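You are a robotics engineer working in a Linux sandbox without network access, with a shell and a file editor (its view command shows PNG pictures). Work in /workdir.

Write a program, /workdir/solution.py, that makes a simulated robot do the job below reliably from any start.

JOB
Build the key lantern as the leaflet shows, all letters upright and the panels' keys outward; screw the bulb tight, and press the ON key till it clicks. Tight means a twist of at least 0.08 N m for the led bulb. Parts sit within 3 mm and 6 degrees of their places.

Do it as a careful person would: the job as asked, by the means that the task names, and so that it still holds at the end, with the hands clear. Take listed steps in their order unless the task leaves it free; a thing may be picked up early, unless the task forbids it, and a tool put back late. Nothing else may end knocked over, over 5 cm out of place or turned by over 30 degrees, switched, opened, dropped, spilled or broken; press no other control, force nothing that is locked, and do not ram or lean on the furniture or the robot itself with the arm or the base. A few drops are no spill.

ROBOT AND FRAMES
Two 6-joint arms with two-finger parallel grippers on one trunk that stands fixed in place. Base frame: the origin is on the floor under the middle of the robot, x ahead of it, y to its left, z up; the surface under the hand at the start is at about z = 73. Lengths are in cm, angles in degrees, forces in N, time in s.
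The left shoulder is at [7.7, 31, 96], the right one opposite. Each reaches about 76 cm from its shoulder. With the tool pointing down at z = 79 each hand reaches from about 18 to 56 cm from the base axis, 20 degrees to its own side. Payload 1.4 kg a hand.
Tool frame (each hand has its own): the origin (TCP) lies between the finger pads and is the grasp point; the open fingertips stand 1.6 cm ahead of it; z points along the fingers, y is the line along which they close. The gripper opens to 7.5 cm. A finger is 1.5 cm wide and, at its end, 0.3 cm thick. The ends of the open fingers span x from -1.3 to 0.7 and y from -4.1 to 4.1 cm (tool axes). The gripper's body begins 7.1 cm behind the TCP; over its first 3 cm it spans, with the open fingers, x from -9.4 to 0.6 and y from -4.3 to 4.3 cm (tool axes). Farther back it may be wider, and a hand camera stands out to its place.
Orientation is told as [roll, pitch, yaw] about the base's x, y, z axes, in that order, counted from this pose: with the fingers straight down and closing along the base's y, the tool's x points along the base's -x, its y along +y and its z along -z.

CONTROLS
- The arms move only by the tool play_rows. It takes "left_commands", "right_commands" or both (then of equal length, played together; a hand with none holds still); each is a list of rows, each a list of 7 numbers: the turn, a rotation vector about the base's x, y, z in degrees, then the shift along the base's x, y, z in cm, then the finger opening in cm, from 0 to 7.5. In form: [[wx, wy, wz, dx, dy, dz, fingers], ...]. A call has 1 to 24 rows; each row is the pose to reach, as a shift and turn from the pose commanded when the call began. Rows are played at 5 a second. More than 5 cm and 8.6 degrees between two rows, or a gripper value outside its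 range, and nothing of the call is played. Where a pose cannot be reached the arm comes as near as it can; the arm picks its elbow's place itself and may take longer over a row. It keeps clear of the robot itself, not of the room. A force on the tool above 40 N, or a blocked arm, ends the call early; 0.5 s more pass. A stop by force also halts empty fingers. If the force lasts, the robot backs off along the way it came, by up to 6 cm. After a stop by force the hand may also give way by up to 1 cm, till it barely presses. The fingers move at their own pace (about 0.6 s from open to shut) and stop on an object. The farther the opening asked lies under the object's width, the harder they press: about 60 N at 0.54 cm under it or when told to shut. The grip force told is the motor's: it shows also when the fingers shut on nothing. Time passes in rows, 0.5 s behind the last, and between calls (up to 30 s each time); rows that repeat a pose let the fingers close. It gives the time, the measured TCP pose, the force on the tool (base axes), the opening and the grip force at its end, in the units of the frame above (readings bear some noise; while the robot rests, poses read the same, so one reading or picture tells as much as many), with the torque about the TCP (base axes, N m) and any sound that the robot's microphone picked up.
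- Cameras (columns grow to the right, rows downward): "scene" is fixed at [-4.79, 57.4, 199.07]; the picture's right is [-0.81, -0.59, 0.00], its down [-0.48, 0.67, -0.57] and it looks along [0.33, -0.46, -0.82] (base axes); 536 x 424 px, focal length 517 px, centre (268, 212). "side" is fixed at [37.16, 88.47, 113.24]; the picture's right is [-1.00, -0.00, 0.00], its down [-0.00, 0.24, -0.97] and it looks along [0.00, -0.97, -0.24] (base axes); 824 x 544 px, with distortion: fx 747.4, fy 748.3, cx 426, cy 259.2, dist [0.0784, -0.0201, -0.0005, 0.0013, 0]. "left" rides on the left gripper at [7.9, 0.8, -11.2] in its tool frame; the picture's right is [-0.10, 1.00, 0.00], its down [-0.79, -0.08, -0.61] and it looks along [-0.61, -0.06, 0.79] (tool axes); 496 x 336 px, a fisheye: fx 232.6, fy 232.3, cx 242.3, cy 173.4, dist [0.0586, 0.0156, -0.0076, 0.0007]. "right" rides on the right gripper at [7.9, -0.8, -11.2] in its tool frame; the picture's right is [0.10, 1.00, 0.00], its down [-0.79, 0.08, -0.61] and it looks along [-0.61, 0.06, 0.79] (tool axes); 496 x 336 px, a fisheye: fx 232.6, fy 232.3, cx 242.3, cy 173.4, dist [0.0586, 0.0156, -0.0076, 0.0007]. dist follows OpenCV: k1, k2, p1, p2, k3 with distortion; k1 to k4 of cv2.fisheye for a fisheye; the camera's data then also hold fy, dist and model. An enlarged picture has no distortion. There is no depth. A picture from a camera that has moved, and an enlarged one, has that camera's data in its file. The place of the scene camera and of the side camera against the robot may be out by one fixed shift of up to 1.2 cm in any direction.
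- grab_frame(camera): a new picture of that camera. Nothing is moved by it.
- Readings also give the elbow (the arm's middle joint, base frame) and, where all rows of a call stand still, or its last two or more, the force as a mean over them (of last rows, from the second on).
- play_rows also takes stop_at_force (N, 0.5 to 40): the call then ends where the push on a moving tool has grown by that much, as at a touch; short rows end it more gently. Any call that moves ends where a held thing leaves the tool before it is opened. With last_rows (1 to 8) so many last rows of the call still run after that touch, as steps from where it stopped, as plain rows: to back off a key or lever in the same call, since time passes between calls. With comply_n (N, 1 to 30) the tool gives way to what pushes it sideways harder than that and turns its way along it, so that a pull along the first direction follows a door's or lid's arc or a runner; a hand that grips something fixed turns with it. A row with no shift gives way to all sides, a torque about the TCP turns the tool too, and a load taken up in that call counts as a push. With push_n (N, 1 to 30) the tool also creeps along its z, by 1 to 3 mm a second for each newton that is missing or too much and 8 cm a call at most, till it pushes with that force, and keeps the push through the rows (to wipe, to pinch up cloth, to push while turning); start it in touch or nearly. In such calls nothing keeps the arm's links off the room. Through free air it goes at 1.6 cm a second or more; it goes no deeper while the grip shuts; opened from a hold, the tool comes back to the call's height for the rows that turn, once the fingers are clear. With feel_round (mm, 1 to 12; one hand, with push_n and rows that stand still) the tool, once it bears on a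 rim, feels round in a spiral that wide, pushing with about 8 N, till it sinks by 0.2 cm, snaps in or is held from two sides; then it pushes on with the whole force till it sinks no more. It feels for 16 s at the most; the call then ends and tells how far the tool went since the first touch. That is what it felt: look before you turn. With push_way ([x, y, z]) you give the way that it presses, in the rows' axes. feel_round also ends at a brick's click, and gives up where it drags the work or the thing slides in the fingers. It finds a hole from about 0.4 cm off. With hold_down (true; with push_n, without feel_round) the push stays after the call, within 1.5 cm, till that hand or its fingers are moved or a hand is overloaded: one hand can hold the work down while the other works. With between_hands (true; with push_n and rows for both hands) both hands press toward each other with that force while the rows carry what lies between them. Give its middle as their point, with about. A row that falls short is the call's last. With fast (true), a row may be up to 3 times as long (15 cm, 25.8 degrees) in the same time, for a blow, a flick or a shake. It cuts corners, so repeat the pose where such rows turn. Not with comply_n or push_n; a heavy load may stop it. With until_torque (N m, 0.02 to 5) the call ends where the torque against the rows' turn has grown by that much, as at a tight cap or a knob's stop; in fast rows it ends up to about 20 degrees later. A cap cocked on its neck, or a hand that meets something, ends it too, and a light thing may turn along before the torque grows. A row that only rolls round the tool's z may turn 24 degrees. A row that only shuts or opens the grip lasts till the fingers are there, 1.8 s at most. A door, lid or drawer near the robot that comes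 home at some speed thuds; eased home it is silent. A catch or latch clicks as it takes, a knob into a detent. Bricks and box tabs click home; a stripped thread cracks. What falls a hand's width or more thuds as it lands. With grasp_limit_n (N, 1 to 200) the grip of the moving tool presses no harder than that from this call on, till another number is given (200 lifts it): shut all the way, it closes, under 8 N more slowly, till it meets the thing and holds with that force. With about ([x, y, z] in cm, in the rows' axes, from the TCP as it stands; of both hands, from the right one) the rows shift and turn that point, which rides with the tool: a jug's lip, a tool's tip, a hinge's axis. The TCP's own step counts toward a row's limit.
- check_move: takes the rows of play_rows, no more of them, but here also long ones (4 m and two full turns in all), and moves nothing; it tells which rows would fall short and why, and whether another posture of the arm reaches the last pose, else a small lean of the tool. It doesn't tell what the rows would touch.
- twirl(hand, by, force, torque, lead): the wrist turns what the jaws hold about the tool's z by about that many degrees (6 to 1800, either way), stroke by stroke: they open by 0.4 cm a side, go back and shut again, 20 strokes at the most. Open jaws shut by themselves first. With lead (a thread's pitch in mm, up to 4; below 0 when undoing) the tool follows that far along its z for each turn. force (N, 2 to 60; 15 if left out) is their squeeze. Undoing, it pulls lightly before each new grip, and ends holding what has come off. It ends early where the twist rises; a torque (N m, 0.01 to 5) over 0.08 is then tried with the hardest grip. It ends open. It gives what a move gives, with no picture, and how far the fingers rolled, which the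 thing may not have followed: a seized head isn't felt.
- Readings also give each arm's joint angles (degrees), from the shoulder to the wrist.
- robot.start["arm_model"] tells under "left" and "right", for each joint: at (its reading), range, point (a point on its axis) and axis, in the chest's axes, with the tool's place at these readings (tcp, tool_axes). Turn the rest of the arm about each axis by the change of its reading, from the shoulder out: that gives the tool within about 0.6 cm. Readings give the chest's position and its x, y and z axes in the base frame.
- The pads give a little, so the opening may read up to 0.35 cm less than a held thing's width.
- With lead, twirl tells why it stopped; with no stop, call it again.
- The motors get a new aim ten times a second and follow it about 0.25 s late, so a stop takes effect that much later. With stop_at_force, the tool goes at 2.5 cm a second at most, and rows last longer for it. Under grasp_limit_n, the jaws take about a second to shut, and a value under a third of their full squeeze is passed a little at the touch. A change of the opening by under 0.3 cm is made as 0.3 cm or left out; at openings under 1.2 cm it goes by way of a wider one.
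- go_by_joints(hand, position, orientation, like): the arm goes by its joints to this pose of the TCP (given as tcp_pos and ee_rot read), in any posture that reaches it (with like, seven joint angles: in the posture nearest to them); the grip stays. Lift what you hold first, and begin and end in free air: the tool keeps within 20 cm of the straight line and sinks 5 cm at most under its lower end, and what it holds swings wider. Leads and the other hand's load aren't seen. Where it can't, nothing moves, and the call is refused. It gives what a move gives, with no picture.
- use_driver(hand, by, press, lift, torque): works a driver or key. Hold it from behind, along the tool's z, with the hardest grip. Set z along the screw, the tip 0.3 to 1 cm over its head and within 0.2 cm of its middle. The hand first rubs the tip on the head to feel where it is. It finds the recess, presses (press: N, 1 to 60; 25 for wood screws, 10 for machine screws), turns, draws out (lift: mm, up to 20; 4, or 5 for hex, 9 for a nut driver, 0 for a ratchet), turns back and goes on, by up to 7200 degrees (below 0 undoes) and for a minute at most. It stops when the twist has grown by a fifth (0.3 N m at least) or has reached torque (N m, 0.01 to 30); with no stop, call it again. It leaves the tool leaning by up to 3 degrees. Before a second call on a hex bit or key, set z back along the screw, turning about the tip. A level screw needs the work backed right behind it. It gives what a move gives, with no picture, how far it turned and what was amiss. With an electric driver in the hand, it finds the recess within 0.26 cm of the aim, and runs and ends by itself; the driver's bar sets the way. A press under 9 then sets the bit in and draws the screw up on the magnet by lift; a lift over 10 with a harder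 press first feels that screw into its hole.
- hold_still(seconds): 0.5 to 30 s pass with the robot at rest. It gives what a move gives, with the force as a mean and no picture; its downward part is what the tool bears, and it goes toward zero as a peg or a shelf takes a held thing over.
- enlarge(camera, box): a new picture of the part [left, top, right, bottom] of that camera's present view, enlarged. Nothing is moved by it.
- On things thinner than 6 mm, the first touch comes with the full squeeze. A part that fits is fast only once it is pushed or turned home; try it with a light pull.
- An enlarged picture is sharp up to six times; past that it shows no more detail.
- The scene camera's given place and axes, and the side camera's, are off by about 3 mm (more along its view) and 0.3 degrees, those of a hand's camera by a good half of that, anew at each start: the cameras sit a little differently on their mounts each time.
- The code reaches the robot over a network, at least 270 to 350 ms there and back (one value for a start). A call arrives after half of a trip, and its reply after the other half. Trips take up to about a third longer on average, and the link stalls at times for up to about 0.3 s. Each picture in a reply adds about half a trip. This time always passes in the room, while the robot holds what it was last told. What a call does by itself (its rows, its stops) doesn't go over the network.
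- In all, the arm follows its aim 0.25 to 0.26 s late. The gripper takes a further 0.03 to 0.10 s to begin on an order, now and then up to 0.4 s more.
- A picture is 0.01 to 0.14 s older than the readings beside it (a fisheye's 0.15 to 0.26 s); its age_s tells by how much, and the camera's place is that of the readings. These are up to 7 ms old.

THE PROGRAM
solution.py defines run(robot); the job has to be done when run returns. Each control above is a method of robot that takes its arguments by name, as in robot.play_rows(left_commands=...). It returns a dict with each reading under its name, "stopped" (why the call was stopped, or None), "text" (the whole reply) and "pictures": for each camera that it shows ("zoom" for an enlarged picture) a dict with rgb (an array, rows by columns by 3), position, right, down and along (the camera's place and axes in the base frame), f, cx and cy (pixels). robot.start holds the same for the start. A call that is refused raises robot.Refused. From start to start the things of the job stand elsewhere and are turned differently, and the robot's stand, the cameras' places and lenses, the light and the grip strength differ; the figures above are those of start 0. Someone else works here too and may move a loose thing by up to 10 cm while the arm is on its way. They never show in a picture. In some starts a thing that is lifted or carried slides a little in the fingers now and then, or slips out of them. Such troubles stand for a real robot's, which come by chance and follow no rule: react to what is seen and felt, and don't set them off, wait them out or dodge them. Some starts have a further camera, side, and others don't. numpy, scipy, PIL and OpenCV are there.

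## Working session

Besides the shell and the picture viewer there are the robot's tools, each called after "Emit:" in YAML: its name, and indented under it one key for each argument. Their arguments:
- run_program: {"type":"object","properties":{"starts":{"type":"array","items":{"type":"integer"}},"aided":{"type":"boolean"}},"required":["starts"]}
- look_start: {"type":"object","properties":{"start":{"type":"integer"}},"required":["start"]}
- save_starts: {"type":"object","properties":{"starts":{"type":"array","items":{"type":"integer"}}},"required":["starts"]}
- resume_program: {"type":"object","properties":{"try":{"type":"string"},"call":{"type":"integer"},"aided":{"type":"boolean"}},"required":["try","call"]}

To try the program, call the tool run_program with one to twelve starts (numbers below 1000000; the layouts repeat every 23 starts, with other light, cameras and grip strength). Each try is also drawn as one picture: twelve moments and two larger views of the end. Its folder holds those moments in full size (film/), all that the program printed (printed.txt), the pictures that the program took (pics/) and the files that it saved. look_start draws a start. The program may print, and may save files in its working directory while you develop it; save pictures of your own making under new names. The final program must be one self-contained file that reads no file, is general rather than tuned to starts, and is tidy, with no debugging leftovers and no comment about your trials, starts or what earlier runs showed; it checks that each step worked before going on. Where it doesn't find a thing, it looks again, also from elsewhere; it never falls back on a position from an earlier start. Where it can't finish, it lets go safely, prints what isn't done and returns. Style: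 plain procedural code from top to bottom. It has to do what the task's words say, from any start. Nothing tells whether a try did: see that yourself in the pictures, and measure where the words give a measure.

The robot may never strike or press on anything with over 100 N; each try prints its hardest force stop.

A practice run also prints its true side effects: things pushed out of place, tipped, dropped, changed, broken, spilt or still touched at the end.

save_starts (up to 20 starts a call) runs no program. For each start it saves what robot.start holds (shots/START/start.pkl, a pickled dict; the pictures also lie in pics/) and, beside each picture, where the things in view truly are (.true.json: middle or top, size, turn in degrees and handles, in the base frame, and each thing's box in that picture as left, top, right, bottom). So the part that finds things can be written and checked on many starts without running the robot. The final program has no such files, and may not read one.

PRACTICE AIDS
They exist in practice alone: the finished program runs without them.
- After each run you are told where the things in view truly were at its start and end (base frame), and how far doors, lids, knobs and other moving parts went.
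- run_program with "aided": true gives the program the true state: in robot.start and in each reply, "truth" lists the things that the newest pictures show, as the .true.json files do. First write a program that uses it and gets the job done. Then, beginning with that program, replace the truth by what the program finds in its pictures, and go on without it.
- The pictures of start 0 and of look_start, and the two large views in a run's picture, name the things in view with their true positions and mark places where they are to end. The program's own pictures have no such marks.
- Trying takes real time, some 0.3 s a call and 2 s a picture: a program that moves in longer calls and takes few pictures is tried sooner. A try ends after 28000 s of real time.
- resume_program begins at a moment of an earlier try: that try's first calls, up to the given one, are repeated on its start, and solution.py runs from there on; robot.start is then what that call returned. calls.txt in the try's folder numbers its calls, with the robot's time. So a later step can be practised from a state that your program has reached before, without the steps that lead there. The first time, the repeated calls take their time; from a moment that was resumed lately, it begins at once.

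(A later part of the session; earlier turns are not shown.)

Emit:
run_program:
  starts: [0]
  aided: true

```text
start 0: the program ran to its end; ended at 5 s after 7 calls; force stops 0; side effects: none; picture: runs/004_start0/film.png
truly, at the start (base frame, cm): lantern plinth middle [46.4, -10.2, 75.7], turned -80.0 degrees; frosted tube middle [57.2, 3.9, 77.9], turned 136.0 degrees; corner post middle [61.0, -36.8, 81.1], turned 82.0 degrees; corner post middle [60.2, -42.3, 81.1], turned -8.0 degrees; corner post middle [59.4, -47.9, 81.1], turned 82.0 degrees; corner post middle [58.6, -53.4, 81.1], turned 172.0 degrees; cream key panel middle [40.1, 20.3, 79.4], turned -92.0 degrees; red key panel middle [45.5, 20.1, 79.4], turned -92.0 degrees; cream key panel middle [56.3, 19.7, 79.4], turned -92.0 degrees; red key panel middle [50.9, 19.9, 79.4], turned -92.0 degrees; top frame middle [44.1, -36.0, 74.5], turned 111.0 degrees; lantern roof middle [43.6, -55.0, 75.5], turned -84.0 degrees; led bulb middle [40.6, 3.5, 75.2], turned -79.0 degrees; red keycap middle [60.5, -33.1, 74.6], turned 11.0 degrees; post board middle [51.2, -43.9, 74.5], turned -98.0 degrees; panel board middle [48.7, 15.0, 74.9], turned -92.0 degrees
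truly, at the end (base frame, cm): lantern plinth middle [46.4, -10.2, 75.7], turned -80.0 degrees; frosted tube middle [57.2, 3.9, 77.9], turned 136.0 degrees; corner post middle [61.0, -36.8, 81.1], turned 82.0 degrees; corner post middle [60.2, -42.3, 81.1], turned -8.0 degrees; corner post middle [59.4, -47.9, 81.1], turned 82.0 degrees; corner post middle [58.6, -53.4, 81.1], turned 172.0 degrees; cream key panel middle [40.1, 20.3, 79.4], turned -92.0 degrees; red key panel middle [45.5, 20.1, 79.4], turned -92.0 degrees; cream key panel middle [56.3, 19.7, 79.4], turned -92.0 degrees; red key panel middle [50.9, 19.9, 79.4], turned -92.0 degrees; top frame middle [44.1, -36.0, 74.5], turned 111.0 degrees; lantern roof middle [43.6, -55.0, 75.5], turned -84.0 degrees; led bulb middle [40.6, 3.5, 75.2], turned -79.0 degrees; red keycap middle [60.5, -33.1, 74.6], turned 11.0 degrees; post board middle [51.2, -43.9, 74.5], turned -98.0 degrees; panel board middle [48.7, 15.0, 74.9], turned -92.0 degrees
-13.0, -21.0, -16.0] degrees about the base axes)', 'left hand would fall short': 'row 1, 2, 3 (row 1: joint 4 at its end (1 is at the shoulder); short by 15.6 cm and 0.0 degrees; no clear posture reaches the last pose from here; it does with the tool turned by [-13.0, -21.0, -16.0] degrees about the base axes)', 'truth': [{'name': 'lantern plinth', 'centre': [46.4, -10.2, 75.7], 'size': [14.0, 17.2, 5.4], 'yaw': -80.0, 'tilt': 0, 'foot_top_z': [73.0, 78.4]}, {'name': 'frosted tube', 'centre': [57.2, 3.9, 77.9], 'size': [5.0, 5.0, 8.0], 'yaw': 136.0, 'tilt': 0, 'foot_top_z': [73.9, 81.9]}, {'name': 'corner post', 'centre': [61.0, -36.8, 81.1], 'size': [1.8, 1.8, 14.3], 'yaw': 82.0, 'tilt': 0, 'foot_top_z': [74.0, 88.3]}, {'name': 'corner post', 'centre': [60.2, -42.3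, 81.1], 'size': [1.8, 1.8, 14.3], 'yaw': -8.0, 'tilt': 0, 'foot_top_z': [74.0, 88.3]}, {'name': 'corner post', 'centre': [59.4, -47.9, 81.1], 'size': [1.8, 1.8, 14.3], 'yaw': 82.0, 'tilt': 0, 'foot_top_z': [74.0, 88.3]}, {'name': 'corner post', 'centre': [58.6, -53.4, 81.1], 'size': [1.8, 1.8, 14.3], 'yaw': 172.0, 'tilt': 0, 'foot_top_z': [74.0, 88.3]}, {'name': 'cream key panel', 'centre': [40.1, 20.3, 79.4], 'size': [9.1, 1.4, 11.0], 'yaw': -92.0, 'tilt': 2, 'foot_top_z': [73.9, 84.9]}, {'name': 'red key panel', 'centre': [45.5, 20.1, 79.4], 'size': [9.1, 1.4, 11.0], 'yaw': -92.0, 'tilt': 2, 'foot_top_z': [73.9, 84.9]}, {'name': 'cream key panel', 'centre': [56.3, 19.7, 79.4], 'size': [9.1, 1.4, 11.0], 'yaw': -92.0, 'tilt': 2, 'foot_top_z': [73.9, 84.9]}, {'name': 'red key panel', 'centre': [50.9, 19.9, 79.4], 'size': [9.1, 1.4, 11.0], 'yaw': -92.0, 'tilt': 2, 'foot_top_z': [73.9, 84.9]}, {'name': 'top frame', 'centre': [44.1, -36.0, 74.5], 'size': [12.6, 12.6, 1.2], 'yaw': 111.0, 'tilt': 0, 'foot_top_z': [73.9, 75.1]}, {'name': 'lantern roof', 'centre': [43.6, -55.0, 75.5], 'size': [8.2, 8.2, 3.3], 'yaw': -84.0, 'tilt': 0, 'foot_top_z': [73.9, 77.2]}, {'name': 'led bulb', 'centre': [40.6, 3.5, 75.2], 'size': [3.5, 3.5, 5.8], 'yaw': -79.0, 'tilt': 68, 'foot_top_z': [72.1, 78.2]}, {'name': 'red keycap', 'centre': [60.5, -33.1, 74.6], 'size': [1.8, 1.8, 1.4], 'yaw': 11.0, 'tilt': 0, 'foot_top_z': [73.9, 75.2]}, {'name': 'post board', 'centre': [51.2, -43.9, 74.5], 'size': [25.0, 24.0, 3.0], 'yaw': -98.0, 'tilt': 0, 'foot_top_z': [73.0, 76.0]}, {'name': 'panel board', 'centre': [48.7, 15.0, 74.9], 'size': [25.0, 24.0, 3.9], 'yaw': -92.0, 'tilt': 0, 'foot_top_z': [73.0, 76.9]}], 'pictures': {}}
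```

```bash
cd /workdir; ls -R runs/004_start0; cut -c1-900 runs/004_start0/printed.txt | head -70; cat runs/004_start0/calls.txt
```

```text
runs/004_start0:
calls.txt
film
film.png
leaf1_zoom.png
leaf_zoom.png
panels_zoom.png
pics
plinth_zoom.png
posts_zoom.png
printed.txt
solution.py

runs/004_start0/film:
00_0s.png
01_0s.png
02_0s.png
03_0s.png
04_0s.png
05_0s.png
06_5s.png
07_5s.png
08_5s.png
09_5s.png
10_5s.png
11_5s.png

runs/004_start0/pics:
000_left.json
000_left.png
000_right.json
000_right.png
000_scene.json
000_scene.png
000_side.json
000_side.png
001_zoom.json
001_zoom.png
002_zoom.json
002_zoom.png
003_zoom.json
003_zoom.png
004_zoom.json
004_zoom.png
005_zoom.json
005_zoom.png
leaf zoom {'position': array([ -4.79,  57.4 , 199.07]), 'right': array([-0.8104, -0.5859,  0.    ]), 'down': array([-0.4817,  0.6664, -0.5691]), 'along': array([ 0.3334, -0.4612, -0.8223]), 'f': 1290.3, 'cx': 462.5, 'cy': 429.0, 'age_s': 0.088, 'rgb': (424, 536, 3)}
2.49 times; it has an f, cx and cy of its own dict_keys(['stopped', 'text', '2.49 times; it has an f, cx and cy of its own', 'truth', 'pictures'])
leaf1 zoom {'position': array([ -4.79,  57.4 , 199.07]), 'right': array([-0.8104, -0.5859,  0.    ]), 'down': array([-0.4817,  0.6664, -0.5691]), 'along': array([ 0.3334, -0.4612, -0.8223]), 'f': 2437.2, 'cx': 776.8, 'cy': 716.1, 'age_s': 0.1, 'rgb': (424, 536, 3)}
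plinth zoom {'position': array([ -4.79,  57.4 , 199.07]), 'right': array([-0.8104, -0.5859,  0.    ]), 'down': array([-0.4817,  0.6664, -0.5691]), 'along': array([ 0.3334, -0.4612, -0.8223]), 'f': 2437.2, 'cx': 305.7, 'cy': 197.9, 'age_s': 0.066, 'rgb': (424, 536, 3)}
panels zoom {'position': array([ 37.16,  88.47, 113.24]), 'right': array([-1.    , -0.0023,  0.    ]), 'down': array([-5.000e-04,  2.420e-01, -9.703e-01]), 'along': array([ 0.0022, -0.9703, -0.242 ]), 'f': 1953.1, 'cx': 738.0, 'cy': -157.3, 'age_s': 0.078, 'rgb': (543, 824, 3)}
posts zoom {'position': array([ 37.16,  88.47, 113.24]), 'right': array([-1.    , -0.0023,  0.    ]), 'down': array([-5.000e-04,  2.420e-01, -9.703e-01]), 'along': array([ 0.0022, -0.9703, -0.242 ]), 'f': 3128.2, 'cx': 749.9, 'cy': 268.1, 'age_s': 0.078, 'rgb': (543, 824, 3)}
t: 4.3
left_tcp_pos: [27.2, 44.93, 99.73]
left_ee_rot: [0.4, 0.2, 0.5]
left_force: [-0.6, -0.2, 0.3]
left_mean force: [0.07, -0.21, -0.09]
left_torque: [0.0, -0.01, -0.02]
left_gripper_width: 7.5
left_grip_force: 0.1
left_joint angles: [-30.1, 5.4, 0.0, 95.0, 79.6, 90.5, -29.5]
left_elbow: [9.88, 32.19, 122.3]
right_tcp_pos: [31.1, -53.77, 95.92]
right_ee_rot: [-0.6, -0.5, -0.6]
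right_force: [1.3, -0.3, -0.7]
right_mean force: [0.2, 0.34, 0.24]
right_torque: [-0.02, 0.04, -0.01]
right_gripper_width: 7.5
right_grip_force: 0.0
right_joint angles: [-38.8, 23.2, 0.0, 81.2, 74.9, 90.2, -38.2]
right_elbow: [15.71, -37.8, 120.29]
left joints allow a turn about the tool's z of: [90.0, -160.0]
chest position: [-0.02, -0.01, 96.0]
chest axes: [[1.0, 0.0, 0.0], [0.0, 1.0, 0.0], [0.0, 0.0, 1.0]] dict_keys(['stopped', 'text', 't', 'left_tcp_pos', 'left_ee_rot', 'left_force', 'left_mean force', 'left_torque', 'left_gripper_width', 'left_grip_force', 'left_joint angles', 'left_elbow', 'right_tcp_pos', 'right_ee_rot', 'right_force', 'right_mean force', 'right_torque', 'right_gripper_width', 'right_grip_force', 'right_joint angles', 'right_elbow', "left joints allow a turn about the tool's z of", 'chest position', 'chest axes', 'truth', 'pictures']) dict_keys([])
{'stopped': None, 'text': 'left hand would fall short: row 1, 2, 3 (row 1: joint 4 at its end (1 is at the shoulder); short by 15.6 cm and 0.0 degrees; no clear posture reaches the last pose from here; it does with the tool turned by [-13.0, -21.0, -16.0] degrees about the base axes)', 'left hand would fall short': 'row 1, 2, 3 (row 1: joint 4 at its end (1 is at the shoulder); short by 15.6 cm and 0.0 degrees; no clear posture reaches the last pose from here; it does with the tool turned by [-13.0, -21.0, -16.0] degrees about the base axes)', 'truth': [{'name': 'lantern plinth', 'centre': [46.4, -10.2, 75.7], 'size': [14.0, 17.2, 5.4], 'yaw': -80.0, 'tilt': 0, 'foot_top_z': [73.0, 78.4]}, {'name': 'frosted tube', 'centre': [57.2, 3.9, 77.9], 'size': [5.0, 5.0, 8.0], 'yaw': 136.0, 'tilt': 0, 'foot_top_z': [73.9, 81.9]}, {'name': 'corner post', 'centre': [61.0, -36.8, 81.1], 'size': [1.8,
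1 0.2 s enlarge
2 0.8 s enlarge
3 1.4 s enlarge
4 2.1 s enlarge
5 2.8 s enlarge
6 4.3 s play_rows
7 4.6 s check_move
```

View /workdir/runs/003_start8/pics/000_scene.png

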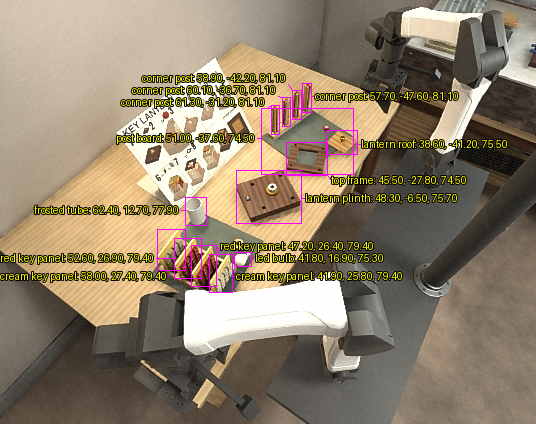

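View /workdir/runs/004_start0/leaf_zoom.png

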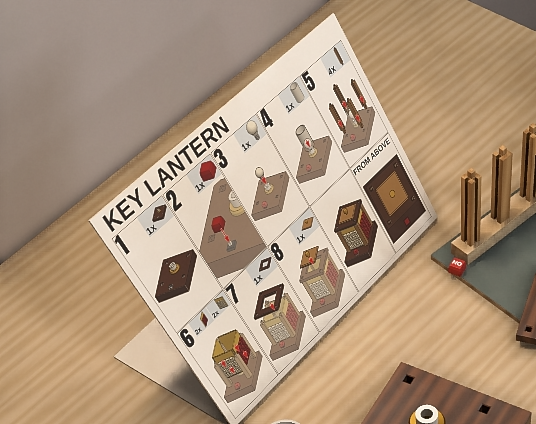

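View /workdir/runs/004_start0/plinth_zoom.png

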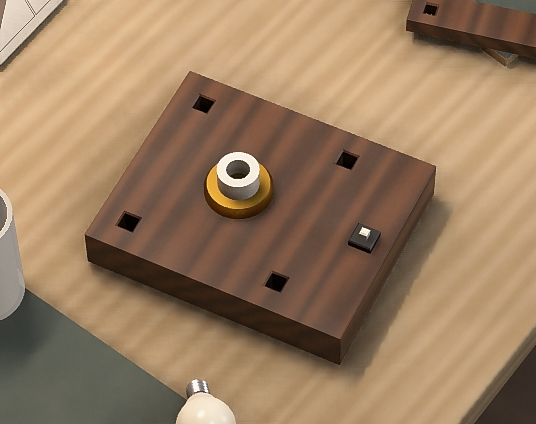

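View /workdir/runs/004_start0/panels_zoom.png

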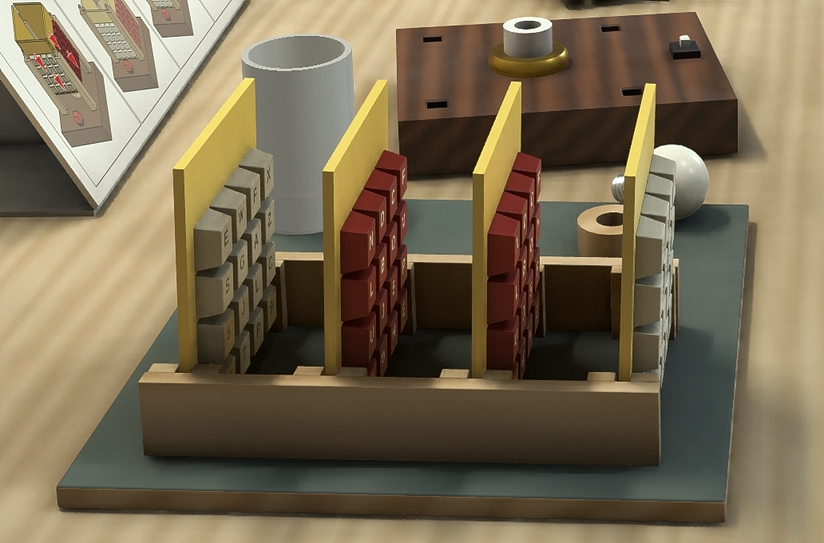

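View /workdir/runs/004_start0/posts_zoom.png

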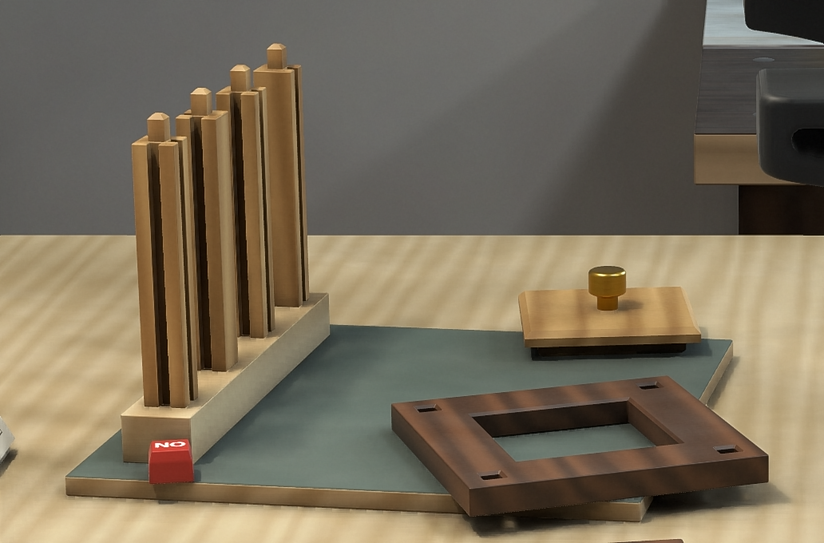

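View /workdir/runs/004_start0/film.png

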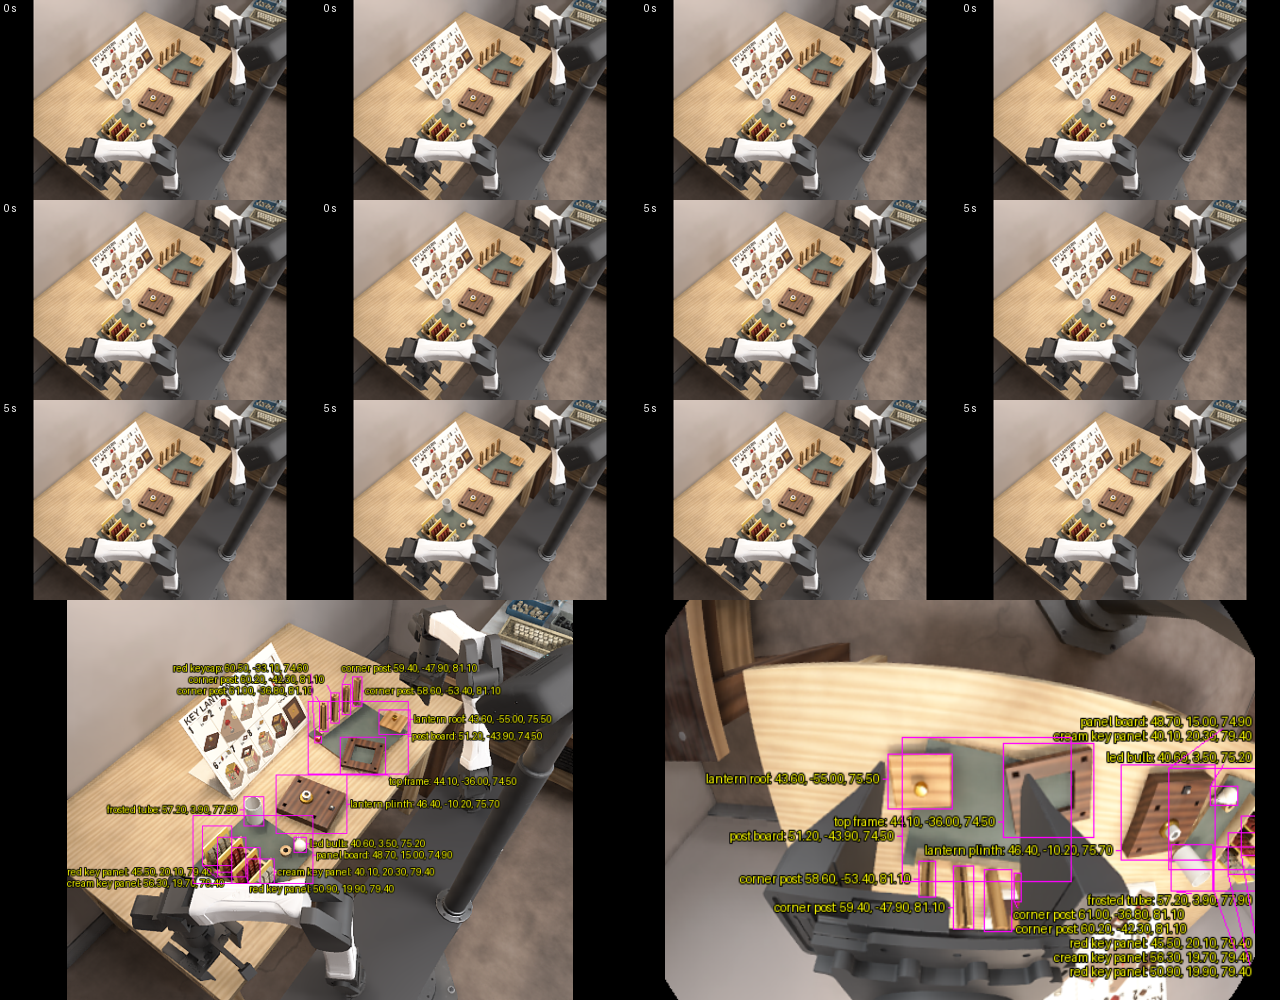

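```bash
mkdir -p /workdir/dev; cd /workdir; cat > dev/kin.py <<'E'
import numpy as np
from scipy.spatial.transform import Rotation as Rot
DOWN=np.diag([-1.,1.,-1.])
def pose(R=None,p=(0,0,0)):
    T=np.eye(4)
    if R is not None: T[:3,:3]=R
    T[:3,3]=p
    return T
def rv(v): return Rot.from_rotvec(np.asarray(v,float),degrees=True).as_matrix()
def vr(R): return Rot.from_matrix(R).as_rotvec(degrees=True)
def inv(T): return pose(T[:3,:3].T,-T[:3,:3].T@T[:3,3])
def read(r,h): return pose(Rot.from_euler('xyz',r[h+'_ee_rot'],degrees=True).as_matrix()@DOWN,r[h+'_tcp_pos'])
def fk_model(m,q):
    T=np.eye(4)
    for a,p,ax,qq in zip(m['at'],m['point'],m['axis'],q):
        ax=np.array(ax,float)
        if not ax.any(): continue
        R=rv(ax/np.linalg.norm(ax)*(qq-a)); T=T@pose(R,np.array(p)-R@p)
    return pose(None,(0,0,96))@T@pose(np.array(m['tool_axes']).T,m['tcp'])
E
python3 -c "
import sys; sys.path.insert(0,'dev')
from kin import *
import pickle
np.set_printoptions(precision=3,suppress=True)
d=pickle.load(open('shots/0/start.pkl','rb'))
for h in ['left','right']:
    m=d['arm_model'][h]
    print(fk_model(m,[0,0,0,90,90,90,0]))
    print(fk_model(m,[0,0,0,90,90,100,0]))
    print(fk_model(m,[0,0,0,90,90,90,10]))
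    print(fk_model(m,[10,0,0,90,90,90,0]))
    for s in range(1,8):
        e=pickle.load(open(f'shots/{s}/start.pkl','rb'))
        A=fk_model(m,e['arm_model'][h]['at']);B=read(e,h)
        print(A[:3,3]-B[:3,3],vr(A[:3,:3]@B[:3,:3].T))
    P=np.array(m['point']); print(np.linalg.norm(np.diff(P,axis=0),axis=1))
    for s in range(4):
        e=pickle.load(open(f'shots/{s}/start.pkl','rb'))
        p=e['pictures'][h]; C=pose(np.array([p['right'],p['down'],p['along']]).T,p['position']); X=inv(read(e,h))@C; print(X[:3,3],vr(X[:3,:3]))
"

```

```text
[[ -1.     -0.      0.     28.102]
 [ -0.      1.     -0.     29.999]
 [ -0.      0.     -1.    104.37 ]
 [  0.      0.      0.      1.   ]]
[[ -1.     -0.      0.     28.102]
 [ -0.      0.985   0.174  32.887]
 [ -0.      0.174  -0.985 104.622]
 [  0.      0.      0.      1.   ]]
[[ -0.985  -0.174   0.     28.168]
 [ -0.174   0.985  -0.     29.236]
 [ -0.      0.     -1.    104.37 ]
 [  0.      0.      0.      1.   ]]
[[ -0.985   0.174   0.     27.766]
 [  0.174   0.985  -0.     26.161]
 [ -0.      0.     -1.    104.37 ]
 [  0.      0.      0.      1.   ]]
[-0.008 -0.001 -0.016] [-0.016  0.009  0.011]
[-0.005  0.011  0.005] [ 0.044 -0.002 -0.004]
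[-0.002  0.015 -0.01 ] [ 0.019 -0.006  0.04 ]
[-0.002  0.004 -0.011] [0.006 0.033 0.051]
[-0.02   0.022 -0.001] [-0.017 -0.02   0.038]
[-0.024  0.01   0.022] [0.029 0.039 0.06 ]
[-0.023  0.014  0.018] [-0.008 -0.031  0.011]
[ 4.552  0.    26.397 25.232  8.385  5.298]
[  7.803   0.786 -11.228] [-28.401 -31.373  91.773]
[  7.84    0.792 -11.201] [-28.446 -31.382  91.766]
[  7.933   0.813 -11.198] [-28.443 -31.465  91.771]
[  7.913   0.732 -11.187] [-28.442 -31.343  91.746]
[[ -1.     -0.     -0.     28.099]
 [ -0.      1.     -0.    -30.   ]
 [  0.     -0.     -1.    104.368]
 [  0.      0.      0.      1.   ]]
[[ -1.     -0.     -0.     28.099]
 [ -0.      0.985  -0.174 -32.887]
 [  0.     -0.174  -0.985 104.621]
 [  0.      0.      0.      1.   ]]
[[ -0.985   0.174  -0.     28.165]
 [  0.174   0.985  -0.    -29.236]
 [  0.     -0.     -1.    104.368]
 [  0.      0.      0.      1.   ]]
[[ -0.985  -0.174  -0.     27.763]
 [ -0.174   0.985  -0.    -26.163]
 [  0.     -0.     -1.    104.368]
 [  0.      0.      0.      1.   ]]
[0.025 0.019 0.009] [-0.052  0.045  0.07 ]
[ 0.028  0.012 -0.006] [-0.005  0.044  0.024]
[0.005 0.022 0.007] [-0.027 -0.005  0.051]
[-0.036  0.    -0.026] [-0.021 -0.038  0.061]
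[ 0.018  0.02  -0.005] [ 0.004  0.061 -0.02 ]
[ 0.016 -0.004  0.01 ] [-0.036  0.027  0.072]
[ 0.027  0.022 -0.018] [-0.013 -0.009  0.044]
[ 4.552  0.    26.404 25.224  8.387  5.298]
[  7.837  -0.65  -11.189] [-30.596 -27.754  81.145]
[  7.923  -0.641 -11.231] [-30.516 -27.723  81.038]
[  7.997  -0.787 -11.199] [-30.497 -27.812  81.081]
[  7.808  -0.817 -11.23 ] [-30.531 -27.73   81.029]
```

```bash
cd /workdir; cat >> dev/kin.py <<'E'
LO=np.array([-148,-88,2,-88,2,-118.]); HI=np.array([173,118,175,88,178,118.])
MIR=np.diag([1.,-1,1,1])
FA=np.degrees(np.arctan2(6,24.5)); FL=np.hypot(6,24.5)
def fk(h,q):
    R=rv([0,0,-q[0]]); p=np.array([6,30,96.])+R@[2,0,0]
    R=R@rv([0,q[1],0]); p=p+R@[0,0,26.4]
    R=R@rv([0,q[2]-90,0]); p=p+R@[24.5,0,6]
    R=R@rv([0,q[3]-90,0]); p=p+R@[0,0,-7.4]
    R=R@rv([q[4]-90,0,0])@rv([0,0,q[5]])@DOWN
    T=pose(R,p+R@[4.4,0,16.63])
    return T if h=='left' else MIR@T@MIR
def ik(h,T):
    if h=='right': T=MIR@T@MIR
    R=T[:3,:3]; w=T[:3,3]-R@[4.4,0,16.63]-[6,30,96]
    az=np.degrees(np.arctan2(w[1],w[0]))
    a,b,c=Rot.from_matrix(rv([0,0,-az])@R@DOWN).as_euler('YXZ',degrees=True)
    r=np.hypot(w[0],w[1])-2+7.4*np.sin(np.radians(a)); z=w[2]+7.4*np.cos(np.radians(a))
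    d=np.hypot(r,z); cs=(d*d-26.4**2-FL**2)/(2*26.4*FL)
    if abs(cs)>1: return None
    e=np.arccos(cs)
    q2=np.degrees(np.arctan2(r,z)-np.arctan2(FL*np.sin(e),26.4+FL*np.cos(e)))
    q4=np.degrees(e)+FA
    q=np.array([-az,q2,q4,a+180-q2-q4,b+90,c])
    return q if (q>=LO).all() and (q<=HI).all() else None
def tool(p,pitch=0,yaw=0,spin=0):
    return pose(rv([0,0,yaw])@rv([0,-pitch,0])@rv([0,0,spin])@DOWN,p)
E
cat > dev/ex.py <<'E'
from kin import *
from PIL import Image
import time, pickle
np.set_printoptions(precision=2,suppress=True,linewidth=200)
class Bot:
    def __init__(s,robot):
        s.r=robot; s.last=robot.start; s.cmd={h:read(robot.start,h) for h in('left','right')}; s.g={h:robot.start[h+'_gripper_width'] for h in s.cmd}
    def play(s,h,Ts,g=None,**k):
        if g is not None: s.g[h]=g
        for i in range(0,len(Ts),24):
            c=s.cmd[h]
            rows=[[*map(float,vr(T[:3,:3]@c[:3,:3].T)),*map(float,T[:3,3]-c[:3,3]),float(s.g[h])] for T in Ts[i:i+24]]
            s.last=s.r.play_rows(**{h+'_commands':rows},**k); s.cmd[h]=Ts[i:i+24][-1]
            if s.last['stopped']: print('STOP',s.last['stopped']); break
        return s.last
    def line(s,h,T,g=None,step=3,hold=0,**k):
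        A=s.cmd[h]; w=vr(T[:3,:3]@A[:3,:3].T); d=T[:3,3]-A[:3,3]
        n=int(max(np.linalg.norm(w)/(step*2),np.linalg.norm(d)/step))+1
        return s.play(h,[pose(rv(w*t)@A[:3,:3],A[:3,3]+d*t) for t in np.arange(1,n+1)/n]+[T]*hold,g,**k)
    def joint(s,h,T,g=None):
        a=ik(h,s.cmd[h]); b=ik(h,T); assert b is not None,T
        n=int(np.abs(a-b).max()/3.5)+1
        return s.play(h,[fk(h,a+(b-a)*t) for t in np.arange(1,n+1)/n],g)
    def err(s,h):
        M=read(s.last,h); c=s.cmd[h]
        return np.r_[M[:3,3]-c[:3,3],vr(M[:3,:3]@c[:3,:3].T)]
    def pic(s,cam,name,box=None):
        r=s.r.grab_frame(camera=cam) if box is None else s.r.enlarge(camera=cam,box=[float(b) for b in box])
        p=list(r['pictures'].values())[0]
        Image.fromarray(p['rgb']).save(name+'.png'); pickle.dump((p,s.last if 'pictures' not in s.last else {k:v for k,v in s.last.items() if k!='pictures'},r.get('truth')),open(name+'.pkl','wb'))
        return p
E
cat > solution.py <<'E'
import sys,os; sys.path.insert(0,'/workdir/dev')
from ex import *
def run(robot):
    print(os.getcwd(), os.cpu_count(), os.uname())
    b=Bot(robot); t=time.time()
    b.joint('left',tool([40,20,103],30,-30))
    print(b.err('left'))
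    b.joint('left',tool([52,0,100],35,-25))
    print(b.err('left'),time.time()-t)
    b.pic('left','l0'); print(time.time()-t)
    b.pic('scene','s0'); print(time.time()-t)
    b.pic('side','d0'); print(time.time()-t)
    b.pic('left','l1',[120,20,370,190]); print(time.time()-t)
    print(b.last['text'])
E
python3 -c "
import sys; sys.path.insert(0,'dev')
from kin import *
for h in ['left','right']:
  q=np.array([10,20,70,50,60,30.]);print(ik(h,fk(h,q)))
print(ik('left',tool([40,20,103],30,-30)),ik('left',tool([52,0,100],35,-25)))
"
```

```text
[10. 20. 70. 50. 60. 30.]
[10. 20. 70. 50. 60. 30.]
[ 14.43508016   1.14687334  94.23790552  55.53341034  82.28965959
 -13.56219669] [34.08945769 45.50626307 40.40633543 59.42683985 95.19878895  7.46619531]
```

Emit:
run_program:
  starts: [0]
  aided: true

```text
start 0: the program ran to its end; ended at 10 s after 6 calls; force stops 0; side effects: none; picture: runs/005_start0/film.png
truly, at the start (base frame, cm): lantern plinth middle [46.4, -10.2, 75.7], turned -80.0 degrees; frosted tube middle [57.2, 3.9, 77.9], turned 136.0 degrees; corner post middle [61.0, -36.8, 81.1], turned 82.0 degrees; corner post middle [60.2, -42.3, 81.1], turned -8.0 degrees; corner post middle [59.4, -47.9, 81.1], turned 82.0 degrees; corner post middle [58.6, -53.4, 81.1], turned 172.0 degrees; cream key panel middle [40.1, 20.3, 79.4], turned -92.0 degrees; red key panel middle [45.5, 20.1, 79.4], turned -92.0 degrees; cream key panel middle [56.3, 19.7, 79.4], turned -92.0 degrees; red key panel middle [50.9, 19.9, 79.4], turned -92.0 degrees; top frame middle [44.1, -36.0, 74.5], turned 111.0 degrees; lantern roof middle [43.6, -55.0, 75.5], turned -84.0 degrees; led bulb middle [40.6, 3.5, 75.2], turned -79.0 degrees;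 red keycap middle [60.5, -33.1, 74.6], turned 11.0 degrees; post board middle [51.2, -43.9, 74.5], turned -98.0 degrees; panel board middle [48.7, 15.0, 74.9], turned -92.0 degrees
truly, at the end (base frame, cm): lantern plinth middle [46.4, -10.2, 75.7], turned -80.0 degrees; frosted tube middle [57.2, 3.9, 77.9], turned 136.0 degrees; corner post middle [61.0, -36.8, 81.1], turned 82.0 degrees; corner post middle [60.2, -42.3, 81.1], turned -8.0 degrees; corner post middle [59.4, -47.9, 81.1], turned 82.0 degrees; corner post middle [58.6, -53.4, 81.1], turned 172.0 degrees; cream key panel middle [40.1, 20.3, 79.4], turned -92.0 degrees; red key panel middle [45.5, 20.1, 79.4], turned -92.0 degrees; cream key panel middle [56.3, 19.7, 79.4], turned -92.0 degrees; red key panel middle [50.9, 19.9, 79.4], turned -92.0 degrees; top frame middle [44.1, -36.0, 74.5], turned 111.0 degrees; lantern roof middle [43.6, -55.0, 75.5], turned -84.0 degrees; led bulb middle [40.6, 3.5, 75.2], turned -79.0 degrees; red keycap middle [60.5, -33.1, 74.6], turned 11.0 degrees; panel board middle [48.7, 15.0, 74.9], turned -92.0 degrees; post board middle [51.2, -43.9, 74.5], turned -98.0 degrees
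/workdir/runs/005_start0 2 posix.uname_result(sysname='Linux', nodename='vm', release='7.3.0-fc-v793', version='#1 SMP PREEMPT_DYNAMIC Tue Jan  1 00:00:00 UTC 1980', machine='x86_64')
[-0.4   0.46 -1.04  1.43  2.29 -0.25]
[-0.23  0.23  0.26 -0.38 -0.04 -1.03] 4.625906467437744
6.539231777191162
7.6139750480651855
9.537415027618408
11.759238004684448
t: 7.4
left_tcp_pos: [51.77, 0.23, 100.26]
left_ee_rot: [-0.4, -35.2, -25.8]
left_force: [-3.3, 2.4, -2.2]
left_torque: [-0.01, 0.01, -0.03]
left_gripper_width: 7.5
left_grip_force: 0.0
left_joint angles: [33.8, 43.8, 0.0, 42.9, 58.3, 94.2, 6.6]
left_elbow: [22.8, 18.7, 115.09]
right_tcp_pos: [31.09, -53.78, 95.92]
right_ee_rot: [-0.6, -0.5, -0.6]
right_force: [0.1, 0.6, -0.6]
right_torque: [0.0, -0.02, 0.03]
right_gripper_width: 7.5
right_grip_force: 0.0
right_joint angles: [-38.8, 23.2, 0.0, 81.2, 74.9, 90.2, -38.2]
right_elbow: [15.67, -37.8, 120.29]
left joints allow a turn about the tool's z of: [130.0, -110.0]
chest position: [-0.02, -0.01, 96.0]
chest axes: [[1.0, 0.0, 0.0], [0.0, 1.0, 0.0], [0.0, 0.0, 1.0]]
```

```bash
cd /workdir; cat > dev/mont.py <<'E'
import sys
from PIL import Image, ImageDraw
def mont(files,out,cols=3,scale=1.0):
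    ims=[Image.open(f).convert('RGB') for f in files]
    ims=[m.resize((int(m.width*scale),int(m.height*scale)),Image.LANCZOS) for m in ims]
    w=max(m.width for m in ims); h=max(m.height for m in ims)
    W=Image.new('RGB',(w*min(cols,len(ims)),h*((len(ims)+cols-1)//cols)))
    for i,m in enumerate(ims):
        W.paste(m,(i%cols*w,i//cols*h)); ImageDraw.Draw(W).text((i%cols*w+3,i//cols*h+3),files[i].split('/')[-1][:-4],fill=(0,255,255))
    W.save(out)
if __name__=='__main__':
    mont(sys.argv[3:],'/workdir/m.png',int(sys.argv[1]),float(sys.argv[2]))
E
cd runs/005_start0; python3 ../../dev/mont.py 2 1 l0.png l1.png s0.png d0.png; cat pics/*zoom.json
```

```text
{"position": [40.63, 6.55, 104.88], "right": [0.5038, 0.8622, 0.0523], "down": [0.2251, -0.1895, 0.9557], "along": [0.8339, -0.4698, -0.2896], "f": 369.8, "cx": 241.4, "cy": 386.5, "age_s": 0.227}
```

View /workdir/m.png

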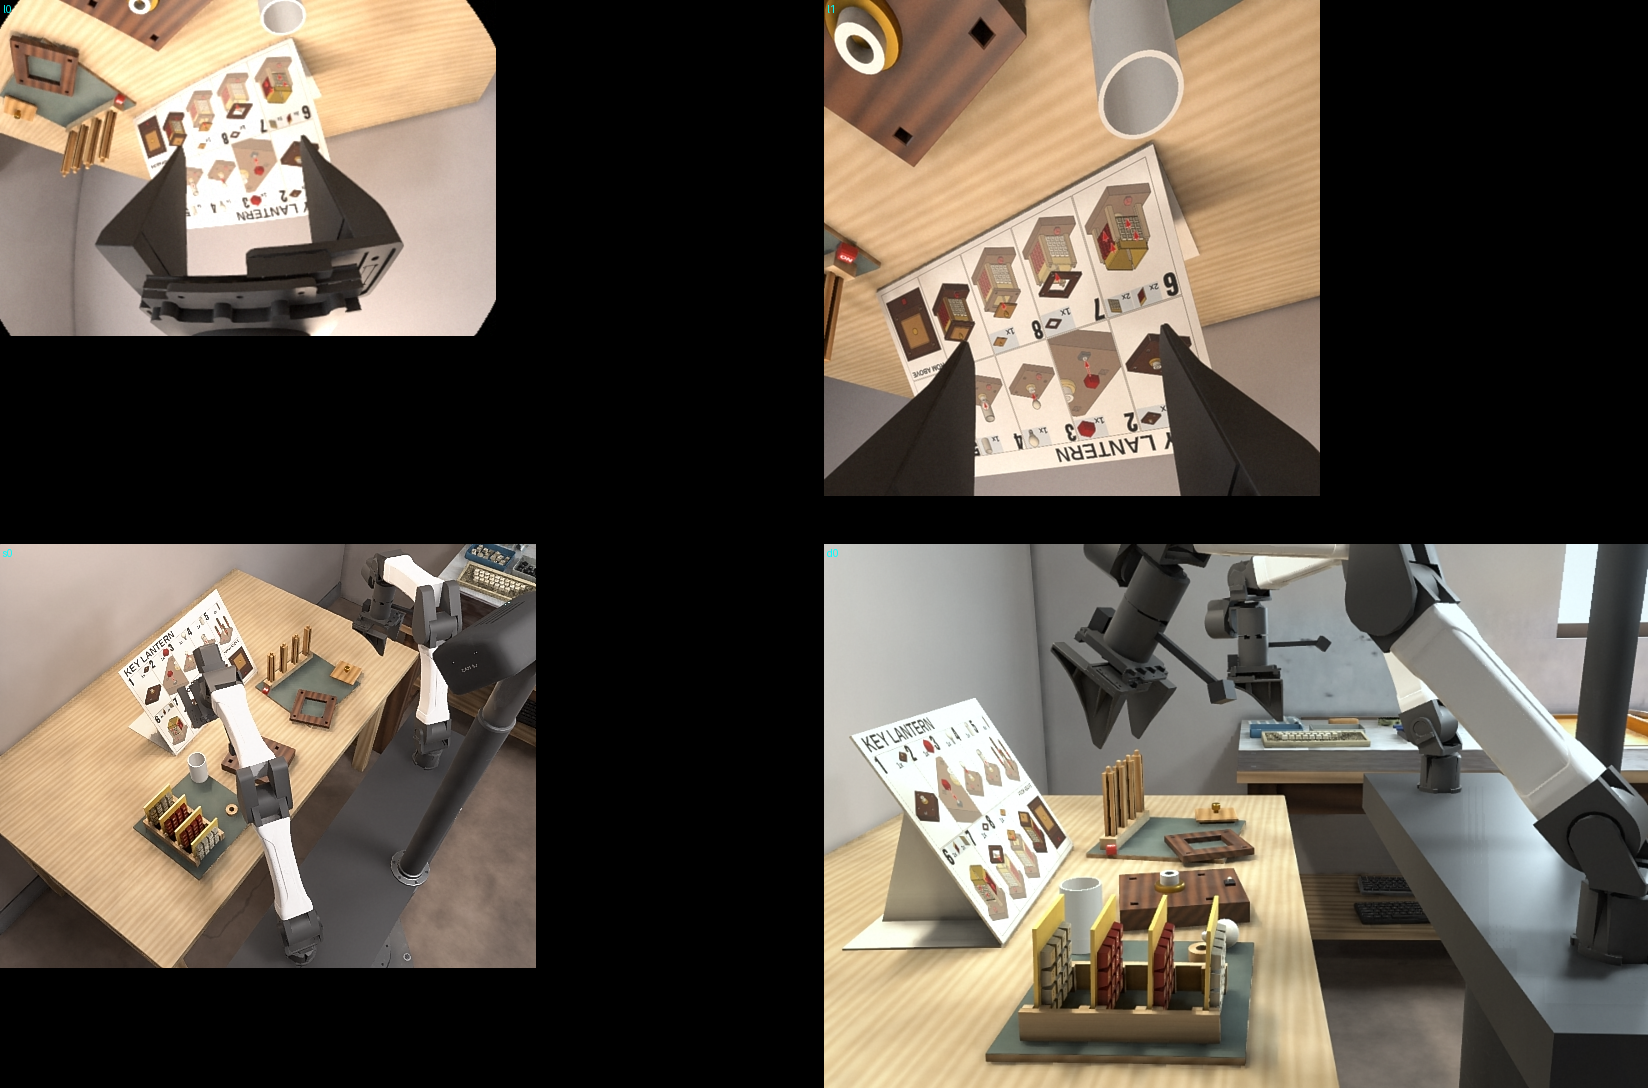

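```bash
cd /workdir; cat >> dev/ex.py <<'E'
def campose(p): return pose(np.array([p['right'],p['down'],p['along']]).T,p['position'])
def proj(p,X,C=None):
    C=campose(p) if C is None else C
    Y=(np.atleast_2d(X)-C[:3,3])@C[:3,:3]; xy=Y[:,:2]/Y[:,2:]
    if p.get('model')=='fisheye':
        r=np.hypot(Y[:,0],Y[:,1])+1e-9; t=np.arctan2(r,Y[:,2]); k=p['dist']
        xy=Y[:,:2]*(t*(1+k[0]*t**2+k[1]*t**4+k[2]*t**6+k[3]*t**8)/r)[:,None]
    elif 'dist' in p:
        r2=(xy**2).sum(1); k=p['dist']; xy=xy*(1+k[0]*r2+k[1]*r2**2)[:,None]
    return xy*[p['f'],p.get('fy',p['f'])]+[p['cx'],p['cy']]
def zoom(b,cam,name,X,rad):
    p=b.r.start['pictures'][cam]; C=campose(p)
    if cam in b.cmd: C=read(b.last,cam)@inv(read(b.r.start,cam))@C
    u=proj(p,X,C)[0]; s=rad*p['f']/np.linalg.norm(np.array(X)-C[:3,3]); H,W=p['rgb'].shape[:2]
    return b.pic(cam,name,[max(0,u[0]-s),max(0,u[1]-s),min(W,u[0]+s),min(H,u[1]+s)])
E
cat > solution.py <<'E'
import sys,os; sys.path.insert(0,'/workdir/dev')
from ex import *
def run(robot):
    b=Bot(robot); t=time.time()
    b.joint('left',tool([40,20,103],30,-30))
    b.joint('left',tool([52,0,100],35,-25))
    for i,(x,y) in enumerate([(275,82),(235,95),(200,110),(172,125),(152,135),(258,165),(222,172)]):
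        b.pic('left',f'c{i}',[x-30,y-30,x+30,y+30])
    b.joint('left',tool([56,-10,106],55,-25))
    b.pic('left','l0')
    b.pic('left','l1',[150,20,250,120])
    b.pic('left','l2',[230,20,330,120])
    b.pic('left','l3',[150,100,250,200])
    b.pic('left','l4',[230,100,330,200])
E

```

```text
(no output)
```

Emit:
run_program:
  starts: [0]

```text
start 0: the program crashed; ended at 12 s after 9 calls; force stops 0; side effects: none; picture: runs/006_start0/film.png
truly, at the start (base frame, cm): lantern plinth middle [46.4, -10.2, 75.7], turned -80.0 degrees; frosted tube middle [57.2, 3.9, 77.9], turned 136.0 degrees; corner post middle [61.0, -36.8, 81.1], turned 82.0 degrees; corner post middle [60.2, -42.3, 81.1], turned -8.0 degrees; corner post middle [59.4, -47.9, 81.1], turned 82.0 degrees; corner post middle [58.6, -53.4, 81.1], turned 172.0 degrees; cream key panel middle [40.1, 20.3, 79.4], turned -92.0 degrees; red key panel middle [45.5, 20.1, 79.4], turned -92.0 degrees; cream key panel middle [56.3, 19.7, 79.4], turned -92.0 degrees; red key panel middle [50.9, 19.9, 79.4], turned -92.0 degrees; top frame middle [44.1, -36.0, 74.5], turned 111.0 degrees; lantern roof middle [43.6, -55.0, 75.5], turned -84.0 degrees; led bulb middle [40.6, 3.5, 75.2], turned -79.0 degrees; red keycap middle [60.5, -33.1, 74.6], turned 11.0 degrees; post board middle [51.2, -43.9, 74.5], turned -98.0 degrees; panel board middle [48.7, 15.0, 74.9], turned -92.0 degrees
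truly, at the end (base frame, cm): lantern plinth middle [46.4, -10.2, 75.7], turned -80.0 degrees; frosted tube middle [57.2, 3.9, 77.9], turned 136.0 degrees; corner post middle [61.0, -36.8, 81.1], turned 82.0 degrees; corner post middle [60.2, -42.3, 81.1], turned -8.0 degrees; corner post middle [59.4, -47.9, 81.1], turned 82.0 degrees; corner post middle [58.6, -53.4, 81.1], turned 172.0 degrees; cream key panel middle [40.1, 20.3, 79.4], turned -92.0 degrees; red key panel middle [45.5, 20.1, 79.4], turned -92.0 degrees; cream key panel middle [56.3, 19.7, 79.4], turned -92.0 degrees; red key panel middle [50.9, 19.9, 79.4], turned -92.0 degrees; top frame middle [44.1, -36.0, 74.5], turned 111.0 degrees; lantern roof middle [43.6, -55.0, 75.5], turned -84.0 degrees; led bulb middle [40.6, 3.5, 75.2], turned -79.0 degrees; red keycap middle [60.5, -33.1, 74.6], turned 11.0 degrees; panel board middle [48.7, 15.0, 74.9], turned -92.0 degrees; post board middle [51.2, -43.9, 74.5], turned -98.0 degrees
Traceback (most recent call last):
  File "solution.py", line 9, in run
    b.joint('left',tool([56,-10,106],55,-25))
    ~~~~~~~^^^^^^^^^^^^^^^^^^^^^^^^^^^^^^^^^^
  File "/workdir/dev/ex.py", line 21, in joint
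    a=ik(h,s.cmd[h]); b=ik(h,T); assert b is not None,T
                                        ^^^^^^^^^^^^^
AssertionError: [[ -0.52   0.42   0.74  56.  ]
 [  0.24   0.91  -0.35 -10.  ]
 [ -0.82   0.    -0.57 106.  ]
 [  0.     0.     0.     1.  ]]
```

```bash
cd /workdir/runs/006_start0; python3 -c "
from PIL import Image
for i in range(7): Image.open(f'c{i}.png').rotate(180).save(f'r{i}.png')
"; python3 ../../dev/mont.py 3 1 r[0-6].png; cat pics/001_zoom.json
```

```text
cat: pics/001_zoom.json: No such file or directory
```

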